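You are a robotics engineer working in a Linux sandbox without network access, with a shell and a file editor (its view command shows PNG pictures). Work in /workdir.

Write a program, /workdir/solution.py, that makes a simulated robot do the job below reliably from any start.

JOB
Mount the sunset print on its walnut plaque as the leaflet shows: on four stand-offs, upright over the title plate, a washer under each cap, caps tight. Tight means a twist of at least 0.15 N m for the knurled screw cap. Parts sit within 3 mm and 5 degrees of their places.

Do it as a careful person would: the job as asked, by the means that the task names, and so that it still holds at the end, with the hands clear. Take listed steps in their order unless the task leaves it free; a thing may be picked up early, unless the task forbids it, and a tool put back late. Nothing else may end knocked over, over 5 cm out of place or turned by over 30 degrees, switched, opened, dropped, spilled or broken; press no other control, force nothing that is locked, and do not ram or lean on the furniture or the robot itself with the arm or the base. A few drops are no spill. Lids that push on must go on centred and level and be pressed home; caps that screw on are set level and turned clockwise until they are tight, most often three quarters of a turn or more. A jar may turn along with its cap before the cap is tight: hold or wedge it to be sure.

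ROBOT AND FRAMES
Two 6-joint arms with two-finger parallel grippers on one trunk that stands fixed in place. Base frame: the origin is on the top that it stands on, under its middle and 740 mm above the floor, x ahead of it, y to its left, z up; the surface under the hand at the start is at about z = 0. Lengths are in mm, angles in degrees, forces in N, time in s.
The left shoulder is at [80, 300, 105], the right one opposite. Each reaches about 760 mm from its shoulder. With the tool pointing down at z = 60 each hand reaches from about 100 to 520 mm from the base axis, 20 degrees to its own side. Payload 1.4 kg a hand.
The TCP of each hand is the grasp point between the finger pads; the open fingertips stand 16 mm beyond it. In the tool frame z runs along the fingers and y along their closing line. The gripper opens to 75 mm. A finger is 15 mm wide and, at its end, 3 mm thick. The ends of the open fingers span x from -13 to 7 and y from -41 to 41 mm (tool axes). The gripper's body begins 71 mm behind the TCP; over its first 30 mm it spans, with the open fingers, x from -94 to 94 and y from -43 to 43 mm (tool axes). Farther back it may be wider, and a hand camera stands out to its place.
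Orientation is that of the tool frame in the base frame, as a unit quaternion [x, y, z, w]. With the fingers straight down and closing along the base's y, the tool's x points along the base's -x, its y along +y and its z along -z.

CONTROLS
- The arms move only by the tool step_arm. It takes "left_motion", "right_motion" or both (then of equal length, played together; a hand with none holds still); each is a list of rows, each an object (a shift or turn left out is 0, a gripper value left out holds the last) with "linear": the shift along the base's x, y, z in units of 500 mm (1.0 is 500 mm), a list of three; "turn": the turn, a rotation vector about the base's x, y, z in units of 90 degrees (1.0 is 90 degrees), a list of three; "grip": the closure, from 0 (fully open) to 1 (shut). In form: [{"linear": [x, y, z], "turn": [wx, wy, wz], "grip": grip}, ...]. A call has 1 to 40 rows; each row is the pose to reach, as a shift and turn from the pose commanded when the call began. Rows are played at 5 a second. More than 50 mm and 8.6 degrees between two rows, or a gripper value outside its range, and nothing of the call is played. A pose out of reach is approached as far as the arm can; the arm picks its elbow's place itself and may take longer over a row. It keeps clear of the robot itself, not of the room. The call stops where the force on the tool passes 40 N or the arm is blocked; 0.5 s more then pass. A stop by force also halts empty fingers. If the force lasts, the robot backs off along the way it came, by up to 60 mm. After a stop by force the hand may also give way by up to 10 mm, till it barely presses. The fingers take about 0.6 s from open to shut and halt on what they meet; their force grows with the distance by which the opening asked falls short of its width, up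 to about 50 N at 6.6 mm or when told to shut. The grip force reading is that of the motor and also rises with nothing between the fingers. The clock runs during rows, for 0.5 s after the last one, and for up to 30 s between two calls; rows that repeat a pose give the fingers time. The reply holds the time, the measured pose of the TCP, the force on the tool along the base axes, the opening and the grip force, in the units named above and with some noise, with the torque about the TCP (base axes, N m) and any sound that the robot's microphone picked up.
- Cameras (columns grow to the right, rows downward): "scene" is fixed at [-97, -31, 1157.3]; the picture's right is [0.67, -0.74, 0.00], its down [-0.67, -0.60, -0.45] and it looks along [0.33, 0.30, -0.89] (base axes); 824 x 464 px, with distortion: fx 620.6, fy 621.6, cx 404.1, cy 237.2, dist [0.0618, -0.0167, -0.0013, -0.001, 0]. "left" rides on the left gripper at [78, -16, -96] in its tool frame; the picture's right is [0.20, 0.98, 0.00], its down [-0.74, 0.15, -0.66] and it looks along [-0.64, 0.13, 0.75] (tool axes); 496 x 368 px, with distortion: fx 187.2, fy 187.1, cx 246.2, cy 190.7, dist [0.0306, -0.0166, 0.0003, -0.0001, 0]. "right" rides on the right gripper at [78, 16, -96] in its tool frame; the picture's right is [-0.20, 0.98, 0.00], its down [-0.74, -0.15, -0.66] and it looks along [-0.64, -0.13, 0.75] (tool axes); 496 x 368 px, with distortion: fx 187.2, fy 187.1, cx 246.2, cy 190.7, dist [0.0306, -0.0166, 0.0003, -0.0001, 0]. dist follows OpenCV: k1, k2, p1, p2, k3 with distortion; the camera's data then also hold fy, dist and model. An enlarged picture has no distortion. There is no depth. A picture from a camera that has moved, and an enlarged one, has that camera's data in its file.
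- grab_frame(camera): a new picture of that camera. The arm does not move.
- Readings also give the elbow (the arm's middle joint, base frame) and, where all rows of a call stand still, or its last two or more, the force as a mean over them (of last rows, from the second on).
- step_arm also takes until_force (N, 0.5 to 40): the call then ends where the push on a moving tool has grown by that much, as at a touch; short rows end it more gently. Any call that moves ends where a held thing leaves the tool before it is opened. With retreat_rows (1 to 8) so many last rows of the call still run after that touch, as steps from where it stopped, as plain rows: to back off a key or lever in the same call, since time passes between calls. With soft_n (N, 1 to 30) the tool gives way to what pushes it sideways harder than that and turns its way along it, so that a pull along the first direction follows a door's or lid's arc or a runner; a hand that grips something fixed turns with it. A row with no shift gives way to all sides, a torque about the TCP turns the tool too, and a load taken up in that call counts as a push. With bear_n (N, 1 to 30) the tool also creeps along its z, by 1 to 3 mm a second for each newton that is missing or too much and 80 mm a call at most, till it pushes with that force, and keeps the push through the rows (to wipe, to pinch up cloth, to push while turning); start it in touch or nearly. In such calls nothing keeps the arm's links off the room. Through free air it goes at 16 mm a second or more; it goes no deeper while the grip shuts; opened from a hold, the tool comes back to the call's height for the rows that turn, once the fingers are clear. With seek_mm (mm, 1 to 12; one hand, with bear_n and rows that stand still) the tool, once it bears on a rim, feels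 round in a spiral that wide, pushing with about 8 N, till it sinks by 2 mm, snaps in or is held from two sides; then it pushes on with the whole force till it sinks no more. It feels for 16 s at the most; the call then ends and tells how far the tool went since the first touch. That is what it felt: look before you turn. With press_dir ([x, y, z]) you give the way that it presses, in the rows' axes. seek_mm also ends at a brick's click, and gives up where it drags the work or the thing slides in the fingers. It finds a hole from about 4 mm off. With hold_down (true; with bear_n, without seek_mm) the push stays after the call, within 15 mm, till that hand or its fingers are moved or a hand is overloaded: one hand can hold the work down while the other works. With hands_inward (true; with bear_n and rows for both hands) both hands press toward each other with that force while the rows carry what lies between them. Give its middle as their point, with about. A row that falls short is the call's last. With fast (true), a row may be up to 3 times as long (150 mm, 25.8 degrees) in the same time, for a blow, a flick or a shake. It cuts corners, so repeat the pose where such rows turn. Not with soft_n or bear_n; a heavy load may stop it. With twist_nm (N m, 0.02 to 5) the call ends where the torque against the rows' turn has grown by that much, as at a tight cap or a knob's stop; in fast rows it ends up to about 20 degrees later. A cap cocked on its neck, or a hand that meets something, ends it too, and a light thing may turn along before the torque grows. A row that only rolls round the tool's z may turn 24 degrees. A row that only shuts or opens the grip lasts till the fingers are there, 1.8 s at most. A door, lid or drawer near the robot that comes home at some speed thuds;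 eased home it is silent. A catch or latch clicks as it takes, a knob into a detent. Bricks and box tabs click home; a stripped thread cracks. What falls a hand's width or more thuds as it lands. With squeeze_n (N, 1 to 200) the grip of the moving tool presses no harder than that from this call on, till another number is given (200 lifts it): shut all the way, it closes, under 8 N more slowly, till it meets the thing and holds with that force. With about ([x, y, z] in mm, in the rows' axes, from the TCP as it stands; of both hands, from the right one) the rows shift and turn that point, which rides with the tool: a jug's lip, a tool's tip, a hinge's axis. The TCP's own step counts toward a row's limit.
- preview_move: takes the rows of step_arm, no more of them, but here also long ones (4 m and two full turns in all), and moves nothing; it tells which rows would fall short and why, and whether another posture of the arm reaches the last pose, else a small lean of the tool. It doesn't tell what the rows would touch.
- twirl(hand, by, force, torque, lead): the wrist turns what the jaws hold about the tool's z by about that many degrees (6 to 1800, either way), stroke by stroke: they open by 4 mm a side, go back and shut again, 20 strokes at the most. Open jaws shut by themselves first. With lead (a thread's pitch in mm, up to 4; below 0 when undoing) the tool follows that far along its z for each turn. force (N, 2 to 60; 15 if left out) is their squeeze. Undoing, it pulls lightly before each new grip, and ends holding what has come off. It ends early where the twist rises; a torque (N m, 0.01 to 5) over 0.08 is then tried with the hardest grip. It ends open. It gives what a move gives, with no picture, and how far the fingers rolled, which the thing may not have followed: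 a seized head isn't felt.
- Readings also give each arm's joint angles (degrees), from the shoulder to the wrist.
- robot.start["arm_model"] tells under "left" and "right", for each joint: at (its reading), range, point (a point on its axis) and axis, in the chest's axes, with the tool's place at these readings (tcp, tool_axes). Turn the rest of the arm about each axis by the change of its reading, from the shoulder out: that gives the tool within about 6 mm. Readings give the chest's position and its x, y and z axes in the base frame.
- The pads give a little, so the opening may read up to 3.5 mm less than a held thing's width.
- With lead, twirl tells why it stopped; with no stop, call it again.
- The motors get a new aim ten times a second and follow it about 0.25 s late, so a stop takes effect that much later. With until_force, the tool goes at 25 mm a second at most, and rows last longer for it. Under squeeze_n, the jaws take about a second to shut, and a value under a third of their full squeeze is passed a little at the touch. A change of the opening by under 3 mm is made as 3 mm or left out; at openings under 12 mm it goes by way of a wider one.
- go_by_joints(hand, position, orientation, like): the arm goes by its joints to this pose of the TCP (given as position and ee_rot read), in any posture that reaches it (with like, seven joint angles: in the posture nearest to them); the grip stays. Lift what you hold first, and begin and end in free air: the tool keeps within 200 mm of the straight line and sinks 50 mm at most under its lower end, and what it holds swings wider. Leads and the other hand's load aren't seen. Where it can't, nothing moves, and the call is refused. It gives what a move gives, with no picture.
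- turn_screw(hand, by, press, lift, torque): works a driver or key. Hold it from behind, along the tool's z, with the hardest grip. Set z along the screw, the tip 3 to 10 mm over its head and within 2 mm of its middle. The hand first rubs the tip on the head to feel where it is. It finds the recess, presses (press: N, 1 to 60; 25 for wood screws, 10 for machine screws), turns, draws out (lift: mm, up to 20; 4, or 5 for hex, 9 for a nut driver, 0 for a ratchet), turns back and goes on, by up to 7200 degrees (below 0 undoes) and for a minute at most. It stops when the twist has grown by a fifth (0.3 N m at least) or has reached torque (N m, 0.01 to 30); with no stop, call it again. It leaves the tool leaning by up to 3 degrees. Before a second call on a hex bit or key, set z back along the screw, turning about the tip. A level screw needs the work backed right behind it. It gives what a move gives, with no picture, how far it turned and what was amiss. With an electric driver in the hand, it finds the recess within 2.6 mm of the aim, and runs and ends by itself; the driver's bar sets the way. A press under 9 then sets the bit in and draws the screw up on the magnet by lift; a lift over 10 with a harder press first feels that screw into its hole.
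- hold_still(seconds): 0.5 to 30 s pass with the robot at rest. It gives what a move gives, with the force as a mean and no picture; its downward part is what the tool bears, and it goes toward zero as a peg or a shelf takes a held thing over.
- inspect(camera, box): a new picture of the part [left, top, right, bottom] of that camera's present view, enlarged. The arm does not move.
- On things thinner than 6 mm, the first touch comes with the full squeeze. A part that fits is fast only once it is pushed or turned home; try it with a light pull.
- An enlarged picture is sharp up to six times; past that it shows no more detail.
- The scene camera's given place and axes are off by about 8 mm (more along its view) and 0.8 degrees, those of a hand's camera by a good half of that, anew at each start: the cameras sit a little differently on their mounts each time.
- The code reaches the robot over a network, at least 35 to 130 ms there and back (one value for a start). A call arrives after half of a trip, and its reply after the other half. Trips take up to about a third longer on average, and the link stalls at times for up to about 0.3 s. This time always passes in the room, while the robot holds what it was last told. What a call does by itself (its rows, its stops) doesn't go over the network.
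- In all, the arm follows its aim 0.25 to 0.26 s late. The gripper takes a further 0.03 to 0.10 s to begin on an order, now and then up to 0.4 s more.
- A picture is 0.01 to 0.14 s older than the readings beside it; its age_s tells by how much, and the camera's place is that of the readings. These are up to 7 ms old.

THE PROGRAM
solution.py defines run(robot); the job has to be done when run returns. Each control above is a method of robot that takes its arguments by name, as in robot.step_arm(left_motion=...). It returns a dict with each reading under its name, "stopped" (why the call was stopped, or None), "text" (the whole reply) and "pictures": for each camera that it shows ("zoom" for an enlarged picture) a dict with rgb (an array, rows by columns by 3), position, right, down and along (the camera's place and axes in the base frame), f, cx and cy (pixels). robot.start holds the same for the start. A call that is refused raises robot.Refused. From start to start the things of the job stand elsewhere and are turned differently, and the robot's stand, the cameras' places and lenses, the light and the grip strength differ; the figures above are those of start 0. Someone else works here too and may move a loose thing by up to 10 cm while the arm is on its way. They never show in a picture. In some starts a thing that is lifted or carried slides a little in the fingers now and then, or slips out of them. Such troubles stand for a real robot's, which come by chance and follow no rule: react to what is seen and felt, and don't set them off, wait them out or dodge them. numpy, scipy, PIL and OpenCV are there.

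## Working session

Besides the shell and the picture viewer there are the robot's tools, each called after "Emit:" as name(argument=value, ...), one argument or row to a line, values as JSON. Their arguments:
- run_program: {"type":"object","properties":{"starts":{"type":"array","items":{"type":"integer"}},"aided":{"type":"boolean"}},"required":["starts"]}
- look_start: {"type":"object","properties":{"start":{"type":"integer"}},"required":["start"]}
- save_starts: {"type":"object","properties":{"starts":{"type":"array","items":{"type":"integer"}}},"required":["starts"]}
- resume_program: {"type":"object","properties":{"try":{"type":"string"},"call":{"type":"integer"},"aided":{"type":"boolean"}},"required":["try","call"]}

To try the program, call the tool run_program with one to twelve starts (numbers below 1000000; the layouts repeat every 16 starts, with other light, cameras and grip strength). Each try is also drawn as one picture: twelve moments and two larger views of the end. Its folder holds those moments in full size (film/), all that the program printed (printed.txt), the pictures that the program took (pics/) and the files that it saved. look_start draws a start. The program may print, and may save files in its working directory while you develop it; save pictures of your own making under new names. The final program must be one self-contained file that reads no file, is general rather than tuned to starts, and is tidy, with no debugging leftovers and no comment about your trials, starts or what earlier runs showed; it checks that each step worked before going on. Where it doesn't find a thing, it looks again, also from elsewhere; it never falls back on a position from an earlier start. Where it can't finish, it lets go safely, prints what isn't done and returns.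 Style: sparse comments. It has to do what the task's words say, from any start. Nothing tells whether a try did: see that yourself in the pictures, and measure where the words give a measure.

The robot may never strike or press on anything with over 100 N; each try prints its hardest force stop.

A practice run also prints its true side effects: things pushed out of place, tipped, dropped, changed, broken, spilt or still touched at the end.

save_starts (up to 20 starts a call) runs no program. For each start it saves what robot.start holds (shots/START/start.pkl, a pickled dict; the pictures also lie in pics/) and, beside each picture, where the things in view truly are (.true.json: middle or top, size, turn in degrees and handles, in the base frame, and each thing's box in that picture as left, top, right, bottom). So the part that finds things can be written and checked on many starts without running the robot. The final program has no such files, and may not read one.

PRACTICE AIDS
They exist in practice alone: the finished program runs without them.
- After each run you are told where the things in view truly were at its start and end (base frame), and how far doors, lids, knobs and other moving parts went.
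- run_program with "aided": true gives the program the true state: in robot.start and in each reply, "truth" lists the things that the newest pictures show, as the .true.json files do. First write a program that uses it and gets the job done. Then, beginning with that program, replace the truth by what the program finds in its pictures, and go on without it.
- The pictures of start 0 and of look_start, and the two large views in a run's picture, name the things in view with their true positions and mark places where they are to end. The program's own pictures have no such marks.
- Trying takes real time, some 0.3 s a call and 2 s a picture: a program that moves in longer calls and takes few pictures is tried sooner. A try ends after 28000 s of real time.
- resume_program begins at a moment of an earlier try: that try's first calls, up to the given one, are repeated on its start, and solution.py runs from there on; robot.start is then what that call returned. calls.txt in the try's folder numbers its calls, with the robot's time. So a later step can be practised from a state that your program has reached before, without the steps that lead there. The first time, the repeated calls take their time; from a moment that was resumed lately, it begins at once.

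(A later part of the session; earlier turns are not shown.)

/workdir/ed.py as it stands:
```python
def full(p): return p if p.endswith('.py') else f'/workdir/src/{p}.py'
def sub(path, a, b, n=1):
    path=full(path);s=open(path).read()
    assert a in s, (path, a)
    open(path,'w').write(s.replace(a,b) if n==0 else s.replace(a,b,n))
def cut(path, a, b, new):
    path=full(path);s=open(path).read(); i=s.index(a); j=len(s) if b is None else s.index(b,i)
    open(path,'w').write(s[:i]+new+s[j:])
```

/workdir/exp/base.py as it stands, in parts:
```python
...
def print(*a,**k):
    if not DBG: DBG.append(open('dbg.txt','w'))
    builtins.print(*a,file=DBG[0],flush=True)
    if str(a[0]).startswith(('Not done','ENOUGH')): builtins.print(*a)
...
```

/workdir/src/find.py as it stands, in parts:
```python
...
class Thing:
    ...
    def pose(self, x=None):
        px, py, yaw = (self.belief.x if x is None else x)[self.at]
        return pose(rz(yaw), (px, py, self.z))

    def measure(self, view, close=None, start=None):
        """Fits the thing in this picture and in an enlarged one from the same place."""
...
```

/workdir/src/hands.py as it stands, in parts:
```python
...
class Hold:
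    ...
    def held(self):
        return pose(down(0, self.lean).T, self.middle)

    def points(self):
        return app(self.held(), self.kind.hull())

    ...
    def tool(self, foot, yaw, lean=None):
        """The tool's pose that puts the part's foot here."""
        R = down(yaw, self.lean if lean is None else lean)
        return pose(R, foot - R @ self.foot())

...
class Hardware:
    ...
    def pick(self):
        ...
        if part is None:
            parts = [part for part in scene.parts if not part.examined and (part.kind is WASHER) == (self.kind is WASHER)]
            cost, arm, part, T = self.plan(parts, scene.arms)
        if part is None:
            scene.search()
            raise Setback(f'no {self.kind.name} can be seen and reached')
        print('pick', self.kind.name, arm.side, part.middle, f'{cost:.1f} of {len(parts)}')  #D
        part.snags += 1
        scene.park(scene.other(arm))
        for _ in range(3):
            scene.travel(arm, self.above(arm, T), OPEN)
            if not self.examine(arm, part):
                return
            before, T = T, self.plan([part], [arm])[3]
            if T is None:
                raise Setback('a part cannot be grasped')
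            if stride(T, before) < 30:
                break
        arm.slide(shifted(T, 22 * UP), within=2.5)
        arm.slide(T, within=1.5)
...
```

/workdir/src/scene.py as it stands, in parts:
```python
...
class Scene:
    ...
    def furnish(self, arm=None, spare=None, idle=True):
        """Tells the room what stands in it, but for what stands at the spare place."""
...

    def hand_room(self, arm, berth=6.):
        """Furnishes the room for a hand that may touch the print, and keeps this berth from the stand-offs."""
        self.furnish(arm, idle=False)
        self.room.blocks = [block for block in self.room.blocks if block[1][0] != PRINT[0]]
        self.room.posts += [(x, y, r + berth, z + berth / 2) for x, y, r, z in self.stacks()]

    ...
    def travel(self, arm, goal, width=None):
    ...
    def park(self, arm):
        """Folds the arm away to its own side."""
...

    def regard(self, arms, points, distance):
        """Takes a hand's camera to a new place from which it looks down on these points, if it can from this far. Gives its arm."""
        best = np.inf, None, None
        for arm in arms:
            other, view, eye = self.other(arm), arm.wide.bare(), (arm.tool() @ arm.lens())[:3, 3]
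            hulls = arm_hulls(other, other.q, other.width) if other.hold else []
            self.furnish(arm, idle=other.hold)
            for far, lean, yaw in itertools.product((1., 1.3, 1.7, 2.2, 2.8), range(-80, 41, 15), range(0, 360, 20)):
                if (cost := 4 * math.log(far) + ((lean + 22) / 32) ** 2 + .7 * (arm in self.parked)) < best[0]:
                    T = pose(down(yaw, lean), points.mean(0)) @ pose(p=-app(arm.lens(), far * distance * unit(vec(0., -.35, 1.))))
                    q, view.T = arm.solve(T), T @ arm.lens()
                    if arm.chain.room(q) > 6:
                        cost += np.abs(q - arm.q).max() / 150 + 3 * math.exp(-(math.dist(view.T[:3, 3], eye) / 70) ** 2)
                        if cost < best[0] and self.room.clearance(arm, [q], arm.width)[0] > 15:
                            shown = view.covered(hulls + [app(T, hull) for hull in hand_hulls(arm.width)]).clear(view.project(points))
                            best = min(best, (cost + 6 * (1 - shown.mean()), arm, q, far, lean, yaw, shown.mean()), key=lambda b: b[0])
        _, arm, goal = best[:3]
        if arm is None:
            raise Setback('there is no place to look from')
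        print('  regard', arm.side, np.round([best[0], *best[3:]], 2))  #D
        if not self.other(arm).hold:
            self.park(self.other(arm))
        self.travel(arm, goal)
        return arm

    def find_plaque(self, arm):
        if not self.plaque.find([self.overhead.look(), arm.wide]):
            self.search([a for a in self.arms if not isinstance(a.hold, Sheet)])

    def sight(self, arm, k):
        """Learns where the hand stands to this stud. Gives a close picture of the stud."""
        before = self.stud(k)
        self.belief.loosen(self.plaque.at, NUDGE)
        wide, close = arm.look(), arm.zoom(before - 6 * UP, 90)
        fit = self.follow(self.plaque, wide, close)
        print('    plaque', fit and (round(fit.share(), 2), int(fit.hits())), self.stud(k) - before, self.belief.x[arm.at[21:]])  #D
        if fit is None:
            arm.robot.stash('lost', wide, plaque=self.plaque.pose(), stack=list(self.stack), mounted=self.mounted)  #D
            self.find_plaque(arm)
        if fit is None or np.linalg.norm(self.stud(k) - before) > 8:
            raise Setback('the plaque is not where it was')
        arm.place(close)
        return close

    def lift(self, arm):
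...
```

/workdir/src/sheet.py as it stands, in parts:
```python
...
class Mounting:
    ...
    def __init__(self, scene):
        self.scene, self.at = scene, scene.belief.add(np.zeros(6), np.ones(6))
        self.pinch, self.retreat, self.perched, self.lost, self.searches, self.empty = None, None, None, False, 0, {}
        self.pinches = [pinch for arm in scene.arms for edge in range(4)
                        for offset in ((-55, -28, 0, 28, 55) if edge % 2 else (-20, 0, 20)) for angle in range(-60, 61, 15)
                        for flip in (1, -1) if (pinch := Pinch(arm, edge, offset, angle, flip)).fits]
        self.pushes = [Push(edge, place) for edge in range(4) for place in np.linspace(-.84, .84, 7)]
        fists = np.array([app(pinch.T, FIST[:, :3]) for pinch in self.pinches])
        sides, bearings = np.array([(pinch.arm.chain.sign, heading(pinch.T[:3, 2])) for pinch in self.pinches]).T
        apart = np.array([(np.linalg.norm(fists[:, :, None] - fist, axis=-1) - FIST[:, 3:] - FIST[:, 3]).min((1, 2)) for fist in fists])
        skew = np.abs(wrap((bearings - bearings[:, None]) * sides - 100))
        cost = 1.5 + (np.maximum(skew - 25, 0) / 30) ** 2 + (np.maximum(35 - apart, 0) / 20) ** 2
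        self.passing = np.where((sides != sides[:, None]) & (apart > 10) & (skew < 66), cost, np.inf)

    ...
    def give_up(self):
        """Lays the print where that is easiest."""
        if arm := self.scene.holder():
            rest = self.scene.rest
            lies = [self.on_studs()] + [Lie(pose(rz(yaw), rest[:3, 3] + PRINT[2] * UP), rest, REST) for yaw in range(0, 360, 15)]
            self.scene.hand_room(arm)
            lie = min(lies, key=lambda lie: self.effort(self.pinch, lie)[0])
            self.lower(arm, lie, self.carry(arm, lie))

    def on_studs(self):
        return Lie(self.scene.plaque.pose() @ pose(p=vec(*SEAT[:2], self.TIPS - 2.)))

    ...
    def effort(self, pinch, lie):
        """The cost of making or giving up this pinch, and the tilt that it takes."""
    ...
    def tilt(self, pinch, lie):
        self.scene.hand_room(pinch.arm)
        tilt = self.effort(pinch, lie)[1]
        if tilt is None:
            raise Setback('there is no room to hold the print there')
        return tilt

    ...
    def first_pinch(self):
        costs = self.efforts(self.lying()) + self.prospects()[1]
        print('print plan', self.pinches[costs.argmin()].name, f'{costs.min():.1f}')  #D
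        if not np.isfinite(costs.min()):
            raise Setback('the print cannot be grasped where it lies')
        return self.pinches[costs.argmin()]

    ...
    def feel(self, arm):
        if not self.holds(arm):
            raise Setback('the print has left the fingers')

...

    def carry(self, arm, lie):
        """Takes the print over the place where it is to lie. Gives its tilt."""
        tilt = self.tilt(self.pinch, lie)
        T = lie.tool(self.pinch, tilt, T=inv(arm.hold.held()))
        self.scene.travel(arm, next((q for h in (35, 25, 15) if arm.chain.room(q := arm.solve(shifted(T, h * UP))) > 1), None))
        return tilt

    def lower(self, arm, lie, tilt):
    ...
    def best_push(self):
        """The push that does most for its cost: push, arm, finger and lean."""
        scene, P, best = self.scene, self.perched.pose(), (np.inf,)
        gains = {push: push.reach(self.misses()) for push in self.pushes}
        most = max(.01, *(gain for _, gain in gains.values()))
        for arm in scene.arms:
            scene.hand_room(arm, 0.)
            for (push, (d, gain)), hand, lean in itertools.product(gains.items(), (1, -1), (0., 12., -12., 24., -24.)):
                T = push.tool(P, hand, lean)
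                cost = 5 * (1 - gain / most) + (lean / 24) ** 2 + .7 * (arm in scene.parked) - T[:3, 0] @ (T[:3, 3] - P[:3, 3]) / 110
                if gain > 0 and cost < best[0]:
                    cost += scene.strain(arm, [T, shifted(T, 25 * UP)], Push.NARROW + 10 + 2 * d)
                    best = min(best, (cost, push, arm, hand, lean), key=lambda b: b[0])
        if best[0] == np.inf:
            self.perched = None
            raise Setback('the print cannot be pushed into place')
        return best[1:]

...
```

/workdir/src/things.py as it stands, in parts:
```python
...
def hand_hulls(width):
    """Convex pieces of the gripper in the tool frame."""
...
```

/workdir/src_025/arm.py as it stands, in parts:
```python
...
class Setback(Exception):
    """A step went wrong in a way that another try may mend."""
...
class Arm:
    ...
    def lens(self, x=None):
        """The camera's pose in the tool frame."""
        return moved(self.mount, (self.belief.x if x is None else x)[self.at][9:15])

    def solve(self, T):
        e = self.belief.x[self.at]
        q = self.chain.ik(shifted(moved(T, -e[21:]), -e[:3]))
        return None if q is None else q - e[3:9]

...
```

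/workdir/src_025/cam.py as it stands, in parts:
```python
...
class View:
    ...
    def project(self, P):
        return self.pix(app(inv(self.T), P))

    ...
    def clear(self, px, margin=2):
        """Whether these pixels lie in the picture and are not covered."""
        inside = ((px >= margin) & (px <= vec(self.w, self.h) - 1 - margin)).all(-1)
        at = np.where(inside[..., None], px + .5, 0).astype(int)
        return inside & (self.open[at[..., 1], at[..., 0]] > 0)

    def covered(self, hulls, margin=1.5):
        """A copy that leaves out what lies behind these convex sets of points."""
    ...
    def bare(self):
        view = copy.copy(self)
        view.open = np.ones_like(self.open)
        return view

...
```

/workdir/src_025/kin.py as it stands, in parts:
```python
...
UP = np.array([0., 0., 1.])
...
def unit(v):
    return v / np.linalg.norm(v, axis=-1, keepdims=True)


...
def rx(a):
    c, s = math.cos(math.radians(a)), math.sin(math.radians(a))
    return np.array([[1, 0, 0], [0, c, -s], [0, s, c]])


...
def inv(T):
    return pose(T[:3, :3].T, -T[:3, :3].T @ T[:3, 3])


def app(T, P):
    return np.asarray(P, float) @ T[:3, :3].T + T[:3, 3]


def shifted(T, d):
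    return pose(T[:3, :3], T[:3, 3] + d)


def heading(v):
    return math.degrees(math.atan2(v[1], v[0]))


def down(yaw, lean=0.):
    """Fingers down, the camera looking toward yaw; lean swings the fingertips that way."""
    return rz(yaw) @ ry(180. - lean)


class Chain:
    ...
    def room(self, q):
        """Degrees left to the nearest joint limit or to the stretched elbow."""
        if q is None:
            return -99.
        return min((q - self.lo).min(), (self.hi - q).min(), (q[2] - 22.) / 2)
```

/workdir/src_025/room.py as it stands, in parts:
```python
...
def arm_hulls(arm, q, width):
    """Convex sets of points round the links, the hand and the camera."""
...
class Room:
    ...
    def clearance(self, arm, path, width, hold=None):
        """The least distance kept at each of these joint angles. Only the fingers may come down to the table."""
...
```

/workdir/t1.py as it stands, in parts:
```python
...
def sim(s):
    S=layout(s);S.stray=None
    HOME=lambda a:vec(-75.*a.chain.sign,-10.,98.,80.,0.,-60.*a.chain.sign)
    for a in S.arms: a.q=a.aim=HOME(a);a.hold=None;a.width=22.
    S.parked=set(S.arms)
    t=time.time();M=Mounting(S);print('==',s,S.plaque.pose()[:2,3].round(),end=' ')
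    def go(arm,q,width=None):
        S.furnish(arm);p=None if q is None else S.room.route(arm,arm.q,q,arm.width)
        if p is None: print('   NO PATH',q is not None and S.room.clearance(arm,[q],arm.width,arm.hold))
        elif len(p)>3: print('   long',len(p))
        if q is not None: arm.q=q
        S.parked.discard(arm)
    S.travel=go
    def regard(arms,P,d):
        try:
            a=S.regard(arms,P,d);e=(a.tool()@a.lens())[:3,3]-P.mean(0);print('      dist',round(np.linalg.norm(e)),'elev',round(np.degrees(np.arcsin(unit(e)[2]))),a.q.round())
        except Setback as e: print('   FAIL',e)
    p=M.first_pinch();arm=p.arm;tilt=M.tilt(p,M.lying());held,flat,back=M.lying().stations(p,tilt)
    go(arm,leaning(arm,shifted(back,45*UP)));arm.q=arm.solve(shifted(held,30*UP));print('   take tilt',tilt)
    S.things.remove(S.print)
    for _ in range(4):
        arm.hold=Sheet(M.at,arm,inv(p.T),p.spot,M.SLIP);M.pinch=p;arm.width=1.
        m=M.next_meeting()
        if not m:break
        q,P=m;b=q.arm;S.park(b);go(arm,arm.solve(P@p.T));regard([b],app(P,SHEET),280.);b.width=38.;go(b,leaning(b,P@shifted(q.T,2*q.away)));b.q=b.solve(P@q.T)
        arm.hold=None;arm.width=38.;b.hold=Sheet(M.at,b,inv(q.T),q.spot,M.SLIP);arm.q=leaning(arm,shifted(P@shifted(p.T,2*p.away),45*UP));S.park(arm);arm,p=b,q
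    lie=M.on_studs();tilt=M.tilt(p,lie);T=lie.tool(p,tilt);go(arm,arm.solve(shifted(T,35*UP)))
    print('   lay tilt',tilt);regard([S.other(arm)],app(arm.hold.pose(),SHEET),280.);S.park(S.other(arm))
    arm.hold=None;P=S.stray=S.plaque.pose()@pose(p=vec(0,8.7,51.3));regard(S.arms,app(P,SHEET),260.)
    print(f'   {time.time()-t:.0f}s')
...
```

```bash
cd /workdir && cat > e.py <<'E'
from ed import *
cut('scene','    def regard(','    def find_plaque','''    def regard(self, arms, points, distance):
        """Takes a hand's camera to a new place from which it looks down on these points, best from this far. Gives its arm."""
        best = np.inf, None, None
        for arm in arms:
            other, view, eye = self.other(arm), arm.wide.bare(), (arm.tool() @ arm.lens())[:3, 3]
            hulls = arm_hulls(other, other.q, other.width) if other.hold else []
            self.furnish(arm, idle=other.hold)
            for far, above, lean in itertools.product((1., 1.3, 1.7, 2.2), (19., 30.), range(-80, 41, 15)):
                spot = app(arm.lens(), far * distance * rx(above) @ UP)
                own = 4 * math.log(far) + ((lean + 41 - above) / 32) ** 2 + above / 30 + .7 * (arm in self.parked)
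                for yaw in range(0, 360, 20) if own < best[0] else ():
                    T = pose(down(yaw, lean), points.mean(0)) @ pose(p=-spot)
                    q, view.T = arm.solve(T), T @ arm.lens()
                    if arm.chain.room(q) > 6:
                        cost = own + np.abs(q - arm.q).max() / 150 + 3 * math.exp(-(math.dist(view.T[:3, 3], eye) / 70) ** 2)
                        if cost < best[0] and self.room.clearance(arm, [q], arm.width)[0] > 15:
                            shown = view.covered(hulls + [app(T, hull) for hull in hand_hulls(arm.width)]).clear(view.project(points))
                            best = min(best, (cost + 6 * (1 - shown.mean()), arm, q), key=lambda b: b[0])
        _, arm, goal = best
        if arm is None:
            raise Setback('there is no place to look from')
        print('  regard', arm.side, f'{best[0]:.1f}', ((arm.tool(goal) @ arm.lens())[:3, 3] - points.mean(0)).round())  #D
        if not self.other(arm).hold:
            self.park(self.other(arm))
        self.travel(arm, goal)
        return arm

''')
sub('sheet','''else (-20, 0, 20))''','''else (-40, -20, 0, 20, 40))''')
sub('scene','def hand_room(self, arm, berth=6.):','def hand_room(self, arm, berth=0.):')
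sub('sheet','scene.hand_room(arm, 0.)','scene.hand_room(arm)')
sub('sheet','''            self.scene.hand_room(arm)
            out +=''','''            self.scene.hand_room(arm, self.berth)
            out +=''')
sub('sheet','''        self.scene.hand_room(pinch.arm)
        tilt = self.effort(pinch, lie)[1]
        if tilt is None:
''','''        self.scene.hand_room(pinch.arm, self.berth)
        tilt = self.effort(pinch, lie)[1]
        if tilt is None:
            self.berth /= 2
''')
sub('sheet','''        if not np.isfinite(costs.min()):
''','''        if not np.isfinite(costs.min()):
            self.berth /= 2
''')
sub('sheet','''        self.pinch, self.retreat, self.perched, self.lost, self.searches, self.empty = None, None, None, False, 0, {}
''','''        self.pinch, self.retreat, self.perched, self.lost = None, None, None, False
        self.berth, self.searches, self.empty = 5., 0, {}
''')
sub('sheet','''    def carry(self, arm, lie):
        """Takes the print over the place where it is to lie. Gives its tilt."""
        tilt = self.tilt(self.pinch, lie)
        T = lie.tool(self.pinch, tilt, T=inv(arm.hold.held()))
        self.scene.travel(arm, next((q for h in (35, 25, 15) if arm.chain.room(q := arm.solve(shifted(T, h * UP))) > 1), None))
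        return tilt
''','''    def carry(self, arm, lie, swing=0.):
        """Takes the print over the place where it is to lie, or aside of that by a swing of the arm. Gives its tilt."""
        tilt = self.tilt(self.pinch, lie)
        T = lie.tool(self.pinch, tilt, T=inv(arm.hold.held()))
        goals = (arm.solve(shifted(T, h * UP)) for h in (35, 25, 15))
        self.scene.travel(arm, next((q + swing * np.eye(6)[0] for q in goals if arm.chain.room(q) > 1), None))
        return tilt
''')
sub('sheet','''        scene.park(scene.other(arm))
        tilt = self.carry(arm, self.on_studs())
        seen = self.measure(arm)
''','''        far = math.dist(scene.other(arm).chain.base, before[:3, 3]) > 640
        scene.park(scene.other(arm))
        tilt = self.carry(arm, self.on_studs(), far * (30 * arm.chain.sign - heading(before[:3, 3] - arm.chain.base)))
        seen = self.measure(arm)
        scene.park(scene.other(arm))
        if far:
            self.carry(arm, self.on_studs())
''')
sub('sheet','''            raise Setback('the plaque is not where it was')
        scene.park(scene.other(arm))
        self.feel(arm)
''','''            raise Setback('the plaque is not where it was')
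        self.feel(arm)
''')
sub('t1.py',"go(arm,arm.solve(shifted(T,35*UP)))","far=math.dist(S.other(arm).chain.base,S.plaque.pose()[:3,3])>640;M.carry(arm,lie,far*(30*arm.chain.sign-heading(S.plaque.pose()[:3,3]-arm.chain.base)))")
sub('t1.py',"S.park(S.other(arm))\n    arm.hold=None","S.park(S.other(arm));M.carry(arm,lie)\n    arm.hold=None")
sub('t1.py',"print('      dist',round(np.linalg.norm(e)),'elev',round(np.degrees(np.arcsin(unit(e)[2]))),a.q.round())","v=a.wide.bare();v.T=a.tool()@a.lens();o=S.other(a);print('      dist',round(np.linalg.norm(e)),'elev',round(np.degrees(np.arcsin(unit(e)[2]))),'face',o.hold and round(np.degrees(np.arcsin(unit(e)@o.hold.pose()[:3,2]))),'vis',v.covered(a.hulls()+(arm_hulls(o,o.q,1.) if o.hold else [])).clear(v.project(P)).mean().round(2),a.q.round())")
E
python3 e.py; (python3 t1.py 'range(8)' > /tmp/a.txt 2>&1 &) ; python3 t1.py 'range(8,16)' > /tmp/b.txt 2>&1; sleep 10; cat /tmp/a.txt /tmp/b.txt | grep -v "  regard" | cut -c1-150
```

```text
== 0 [301. 422.] print plan ('l', 1, 28, 0, 1) 3.1
   take tilt 14.0
  onward 1.8 3.4 1.8 None
   lay tilt 10.0
      dist 279 elev 61 face 71 vis 0.94 [33. 35. 58. 79. 51. 94.]
      dist 260 elev 85 face None vis 0.97 [  50.  -14.  105.   82.  -18. -110.]
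   5s
== 1 [270. 391.] print plan ('l', 1, 0, 0, 1) 5.5
   take tilt 18.0
  onward inf 3.1 3.1 (('r', 2, 0, -15, 1), array([400.,   0., 210.]), -113)
   long 5
      dist 279 elev 46 face 46 vis 0.89 [ -0.   0.  95.  66.  63. 111.]
  onward 1.5 4.6 1.5 None
   lay tilt 14.0
      dist 279 elev 39 face 37 vis 0.97 [ 40. -45. 105.  81. -12.  16.]
      dist 259 elev 54 face None vis 0.94 [ 35. -25. 105.  78. -14.  33.]
   8s
== 2 [316.  91.] print plan ('r', 2, 0, -30, 1) 6.4
   take tilt 24.0
  onward 2.5 3.3 2.5 None
   lay tilt 18.0
      dist 280 elev 46 face 62 vis 0.91 [ 34. -33. 138.  78. -66. -82.]
      dist 259 elev 62 face None vis 0.94 [ 23.  14. 101.  52.  48. 110.]
   7s
== 3 [187. 569.] print plan ('l', 2, 0, 0, 1) 9.7
   take tilt 18.0
  onward inf 7.7 7.7 (('r', 3, 0, -15, 1), array([400.,   0., 210.]), 128)
      dist 280 elev 28 face 28 vis 0.96 [44.  1. 63. 76. -2.  5.]
  onward inf 6.1 6.1 (('l', 1, 0, 15, -1), array([340.,   0., 210.]), -180)
      dist 279 elev 36 face 36 vis 0.94 [  8. -11. 115.  75. -63. -95.]
  onward 3.2 6.5 3.2 None
   lay tilt 18.0
      dist 363 elev 47 face 52 vis 0.94 [ 14.  13.  94.  63.  65. 102.]
      dist 260 elev 76 face None vis 0.97 [ 24. -23. 124.  70.  35. 106.]
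   7s
== 4 [221.  16.] print plan ('r', 2, 0, 0, 1) 5.7
   take tilt 18.0
  onward 4.0 6.1 4.0 None
   lay tilt 18.0
      dist 281 elev 51 face 57 vis 0.94 [-123.  -41.  135.   79.   49.  101.]
      dist 260 elev 77 face None vis 0.91 [26.  7. 97. 78. 38. 86.]
   7s
== 5 [316. 431.] print plan ('l', 1, -28, -15, -1) 7.0
   take tilt 18.0
  onward 3.5 6.3 3.5 None
   lay tilt 18.0
      dist 363 elev 46 face 37 vis 0.97 [ 16.   9.  98.  58.  65. 106.]
      dist 260 elev 75 face None vis 0.97 [-11. -27. 125.  73.  32. 111.]
   6s
== 6 [309. 538.] print plan ('l', 1, 0, 30, 1) 2.5
   take tilt 14.0
  onward 0.9 4.3 0.9 None
   lay tilt 10.0
      dist 279 elev 66 face 75 vis 0.97 [ 26.  14.  77.  73.  34. 111.]
      dist 259 elev 76 face None vis 0.97 [  74.   -8.  113.   66.  -34. -111.]
   4s
== 7 [286. 215.] print plan ('l', 2, -20, -30, -1) 6.0
   take tilt 24.0
  onward inf 1.7 1.7 (('r', 3, -28, 0, 1), array([400., -60., 210.]), 135)
   long 4
      dist 281 elev 46 face 46 vis 0.91 [  86.   -9.  105.   72.  -66. -103.]
  onward 0.1 3.2 0.1 None
   lay tilt 3.0
      dist 279 elev 39 face 40 vis 0.89 [-20. -46. 110.  75.  -1.  -1.]
      dist 260 elev 76 face None vis 1.0 [ 46.  48.  38.  80.  32. 107.]
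   12s
== 8 [281. 424.] print plan ('l', 1, -28, 15, 1) 6.4
   take tilt 24.0
  onward inf 2.4 2.4 (('r', 2, 0, 15, 1), array([400.,   0., 210.]), -135)
   long 4
      dist 279 elev 47 face 46 vis 0.86 [ -1.   1.  94.  66.  64. 111.]
  onward 0.8 3.9 0.8 None
   lay tilt 10.0
      dist 279 elev 43 face 38 vis 0.94 [ 38. -31. 101.  82.  -7.  18.]
      dist 259 elev 85 face None vis 0.89 [ -1. -18. 110.  81.  20. 101.]
   8s
== 9 [270. 399.] print plan ('l', 2, 0, 15, -1) 6.7
   take tilt 18.0
  onward inf 3.6 3.6 (('r', 0, -20, -30, 1), array([400.,   0., 210.]), 98)
      dist 279 elev 46 face 46 vis 0.86 [ -1.  -3.  98.  65.  63. 108.]
  onward 1.5 4.4 1.5 None
   lay tilt 14.0
   FAIL there is no place to look from
      dist 259 elev 54 face None vis 0.96 [ 36. -28. 106.  78. -11.  33.]
   8s
== 10 [315. 381.] print plan ('l', 1, 0, 0, 1) 3.5
   take tilt 6.0
  onward 7.3 3.0 3.0 (('r', 2, 0, 15, 1), array([400.,   0., 210.]), -142)
   long 5
      dist 279 elev 47 face 46 vis 0.86 [ -1.  -1.  94.  65.  65. 110.]
  onward 1.4 4.5 1.4 None
   lay tilt 10.0
      dist 280 elev 43 face 38 vis 0.94 [ 13. -27.  99.  81.   2.  -3.]
      dist 260 elev 76 face None vis 0.94 [-30. -21. 121.  78.  33.  95.]
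   8s
== 11 [286. 410.] print plan ('l', 2, -40, 30, -1) 8.0
   take tilt 24.0
  onward inf 3.4 3.6 (('r', 0, 0, 0, 1), array([340.,   0., 210.]), 75)
      dist 279 elev 36 face 36 vis 0.94 [ -7. -15. 117.  71.  63.  95.]
  onward 1.2 4.2 1.2 None
   lay tilt 6.0
      dist 279 elev 39 face 36 vis 0.93 [ 55. -43. 106.  79. -21.  31.]
      dist 259 elev 58 face None vis 0.97 [ 31. -15. 101.  81.  -5.  33.]
   9s
== 12 [280. 421.] print plan ('l', 1, 0, 15, 1) 7.1
   take tilt 24.0
  onward inf 3.1 3.1 (('r', 2, 20, 15, 1), array([400.,   0., 210.]), -135)
      dist 279 elev 46 face 46 vis 0.91 [ -0.  -0.  98.  63.  65. 110.]
  onward 1.4 4.2 1.4 None
   lay tilt 6.0
      dist 279 elev 43 face 40 vis 0.97 [ 39. -29. 100.  81.  -8.  15.]
      dist 259 elev 76 face None vis 0.94 [-28. -32. 129.  79.  35.  91.]
   8s
== 13 [322. 105.] print plan ('l', 1, 0, -15, 1) 5.9
   take tilt 14.0
  onward inf 3.4 3.4 (('r', 2, 0, -30, 1), array([340.,   0., 210.]), -98)
      dist 279 elev 47 face 47 vis 0.89 [ -1. -11. 107.  69.  65. 108.]
  onward 1.5 3.2 1.5 None
   lay tilt 14.0
      dist 280 elev 61 face 60 vis 0.94 [-84. -21. 120.  79.  51.  99.]
      dist 259 elev 62 face None vis 0.94 [ 25.  17. 101.  49.  49. 111.]
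   10s
== 14 [305. 537.] print plan ('l', 2, 0, -15, 1) 7.2
   take tilt 24.0
  onward 2.5 4.6 2.5 None
   lay tilt 14.0
      dist 279 elev 51 face 64 vis 0.89 [ 20.  22.  82.  68.  50. 105.]
      dist 260 elev 85 face None vis 0.97 [ 22.  -3.  97.  78.  21. 103.]
   4s
== 15 [292. 112.] print plan ('r', 2, -20, -15, 1) 8.1
   take tilt 30.0
  onward 1.9 4.0 1.9 None
   lay tilt 14.0
      dist 279 elev 62 face 76 vis 0.89 [ 23. -38. 126.  80. -52. -97.]
      dist 261 elev 76 face None vis 0.91 [36. 29. 68. 76. 35. 95.]
   6s
```

```bash
cd /workdir && wc -l src/*.py && cat t1.py
```

```text
   297 src/arm.py
    58 src/belief.py
    89 src/cam.py
   104 src/caps.py
   134 src/edge.py
   149 src/find.py
   326 src/hands.py
    74 src/job.py
   124 src/kin.py
   139 src/parts.py
   170 src/room.py
   304 src/scene.py
   521 src/sheet.py
   169 src/things.py
  2658 total
exec(open('dev.py').read())
def sim(s):
    S=layout(s);S.stray=None
    HOME=lambda a:vec(-75.*a.chain.sign,-10.,98.,80.,0.,-60.*a.chain.sign)
    for a in S.arms: a.q=a.aim=HOME(a);a.hold=None;a.width=22.
    S.parked=set(S.arms)
    t=time.time();M=Mounting(S);print('==',s,S.plaque.pose()[:2,3].round(),end=' ')
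    def go(arm,q,width=None):
        S.furnish(arm);p=None if q is None else S.room.route(arm,arm.q,q,arm.width)
        if p is None: print('   NO PATH',q is not None and S.room.clearance(arm,[q],arm.width,arm.hold))
        elif len(p)>3: print('   long',len(p))
        if q is not None: arm.q=q
        S.parked.discard(arm)
    S.travel=go
    def regard(arms,P,d):
        try:
            a=S.regard(arms,P,d);e=(a.tool()@a.lens())[:3,3]-P.mean(0);v=a.wide.bare();v.T=a.tool()@a.lens();o=S.other(a);print('      dist',round(np.linalg.norm(e)),'elev',round(np.degrees(np.arcsin(unit(e)[2]))),'face',o.hold and round(np.degrees(np.arcsin(unit(e)@o.hold.pose()[:3,2]))),'vis',v.covered(a.hulls()+(arm_hulls(o,o.q,1.) if o.hold else [])).clear(v.project(P)).mean().round(2),a.q.round())
        except Setback as e: print('   FAIL',e)
    p=M.first_pinch();arm=p.arm;tilt=M.tilt(p,M.lying());held,flat,back=M.lying().stations(p,tilt)
    go(arm,leaning(arm,shifted(back,45*UP)));arm.q=arm.solve(shifted(held,30*UP));print('   take tilt',tilt)
    S.things.remove(S.print)
    for _ in range(4):
        arm.hold=Sheet(M.at,arm,inv(p.T),p.spot,M.SLIP);M.pinch=p;arm.width=1.
        m=M.next_meeting()
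        if not m:break
        q,P=m;b=q.arm;S.park(b);go(arm,arm.solve(P@p.T));regard([b],app(P,SHEET),280.);b.width=38.;go(b,leaning(b,P@shifted(q.T,2*q.away)));b.q=b.solve(P@q.T)
        arm.hold=None;arm.width=38.;b.hold=Sheet(M.at,b,inv(q.T),q.spot,M.SLIP);arm.q=leaning(arm,shifted(P@shifted(p.T,2*p.away),45*UP));S.park(arm);arm,p=b,q
    lie=M.on_studs();tilt=M.tilt(p,lie);T=lie.tool(p,tilt);far=math.dist(S.other(arm).chain.base,S.plaque.pose()[:3,3])>640;M.carry(arm,lie,far*(30*arm.chain.sign-heading(S.plaque.pose()[:3,3]-arm.chain.base)))
    print('   lay tilt',tilt);regard([S.other(arm)],app(arm.hold.pose(),SHEET),280.);S.park(S.other(arm));M.carry(arm,lie)
    arm.hold=None;P=S.stray=S.plaque.pose()@pose(p=vec(0,8.7,51.3));regard(S.arms,app(P,SHEET),260.)
    print(f'   {time.time()-t:.0f}s')
for s in (eval(sys.argv[1]) if len(sys.argv)>1 else range(16)): sim(s)
```

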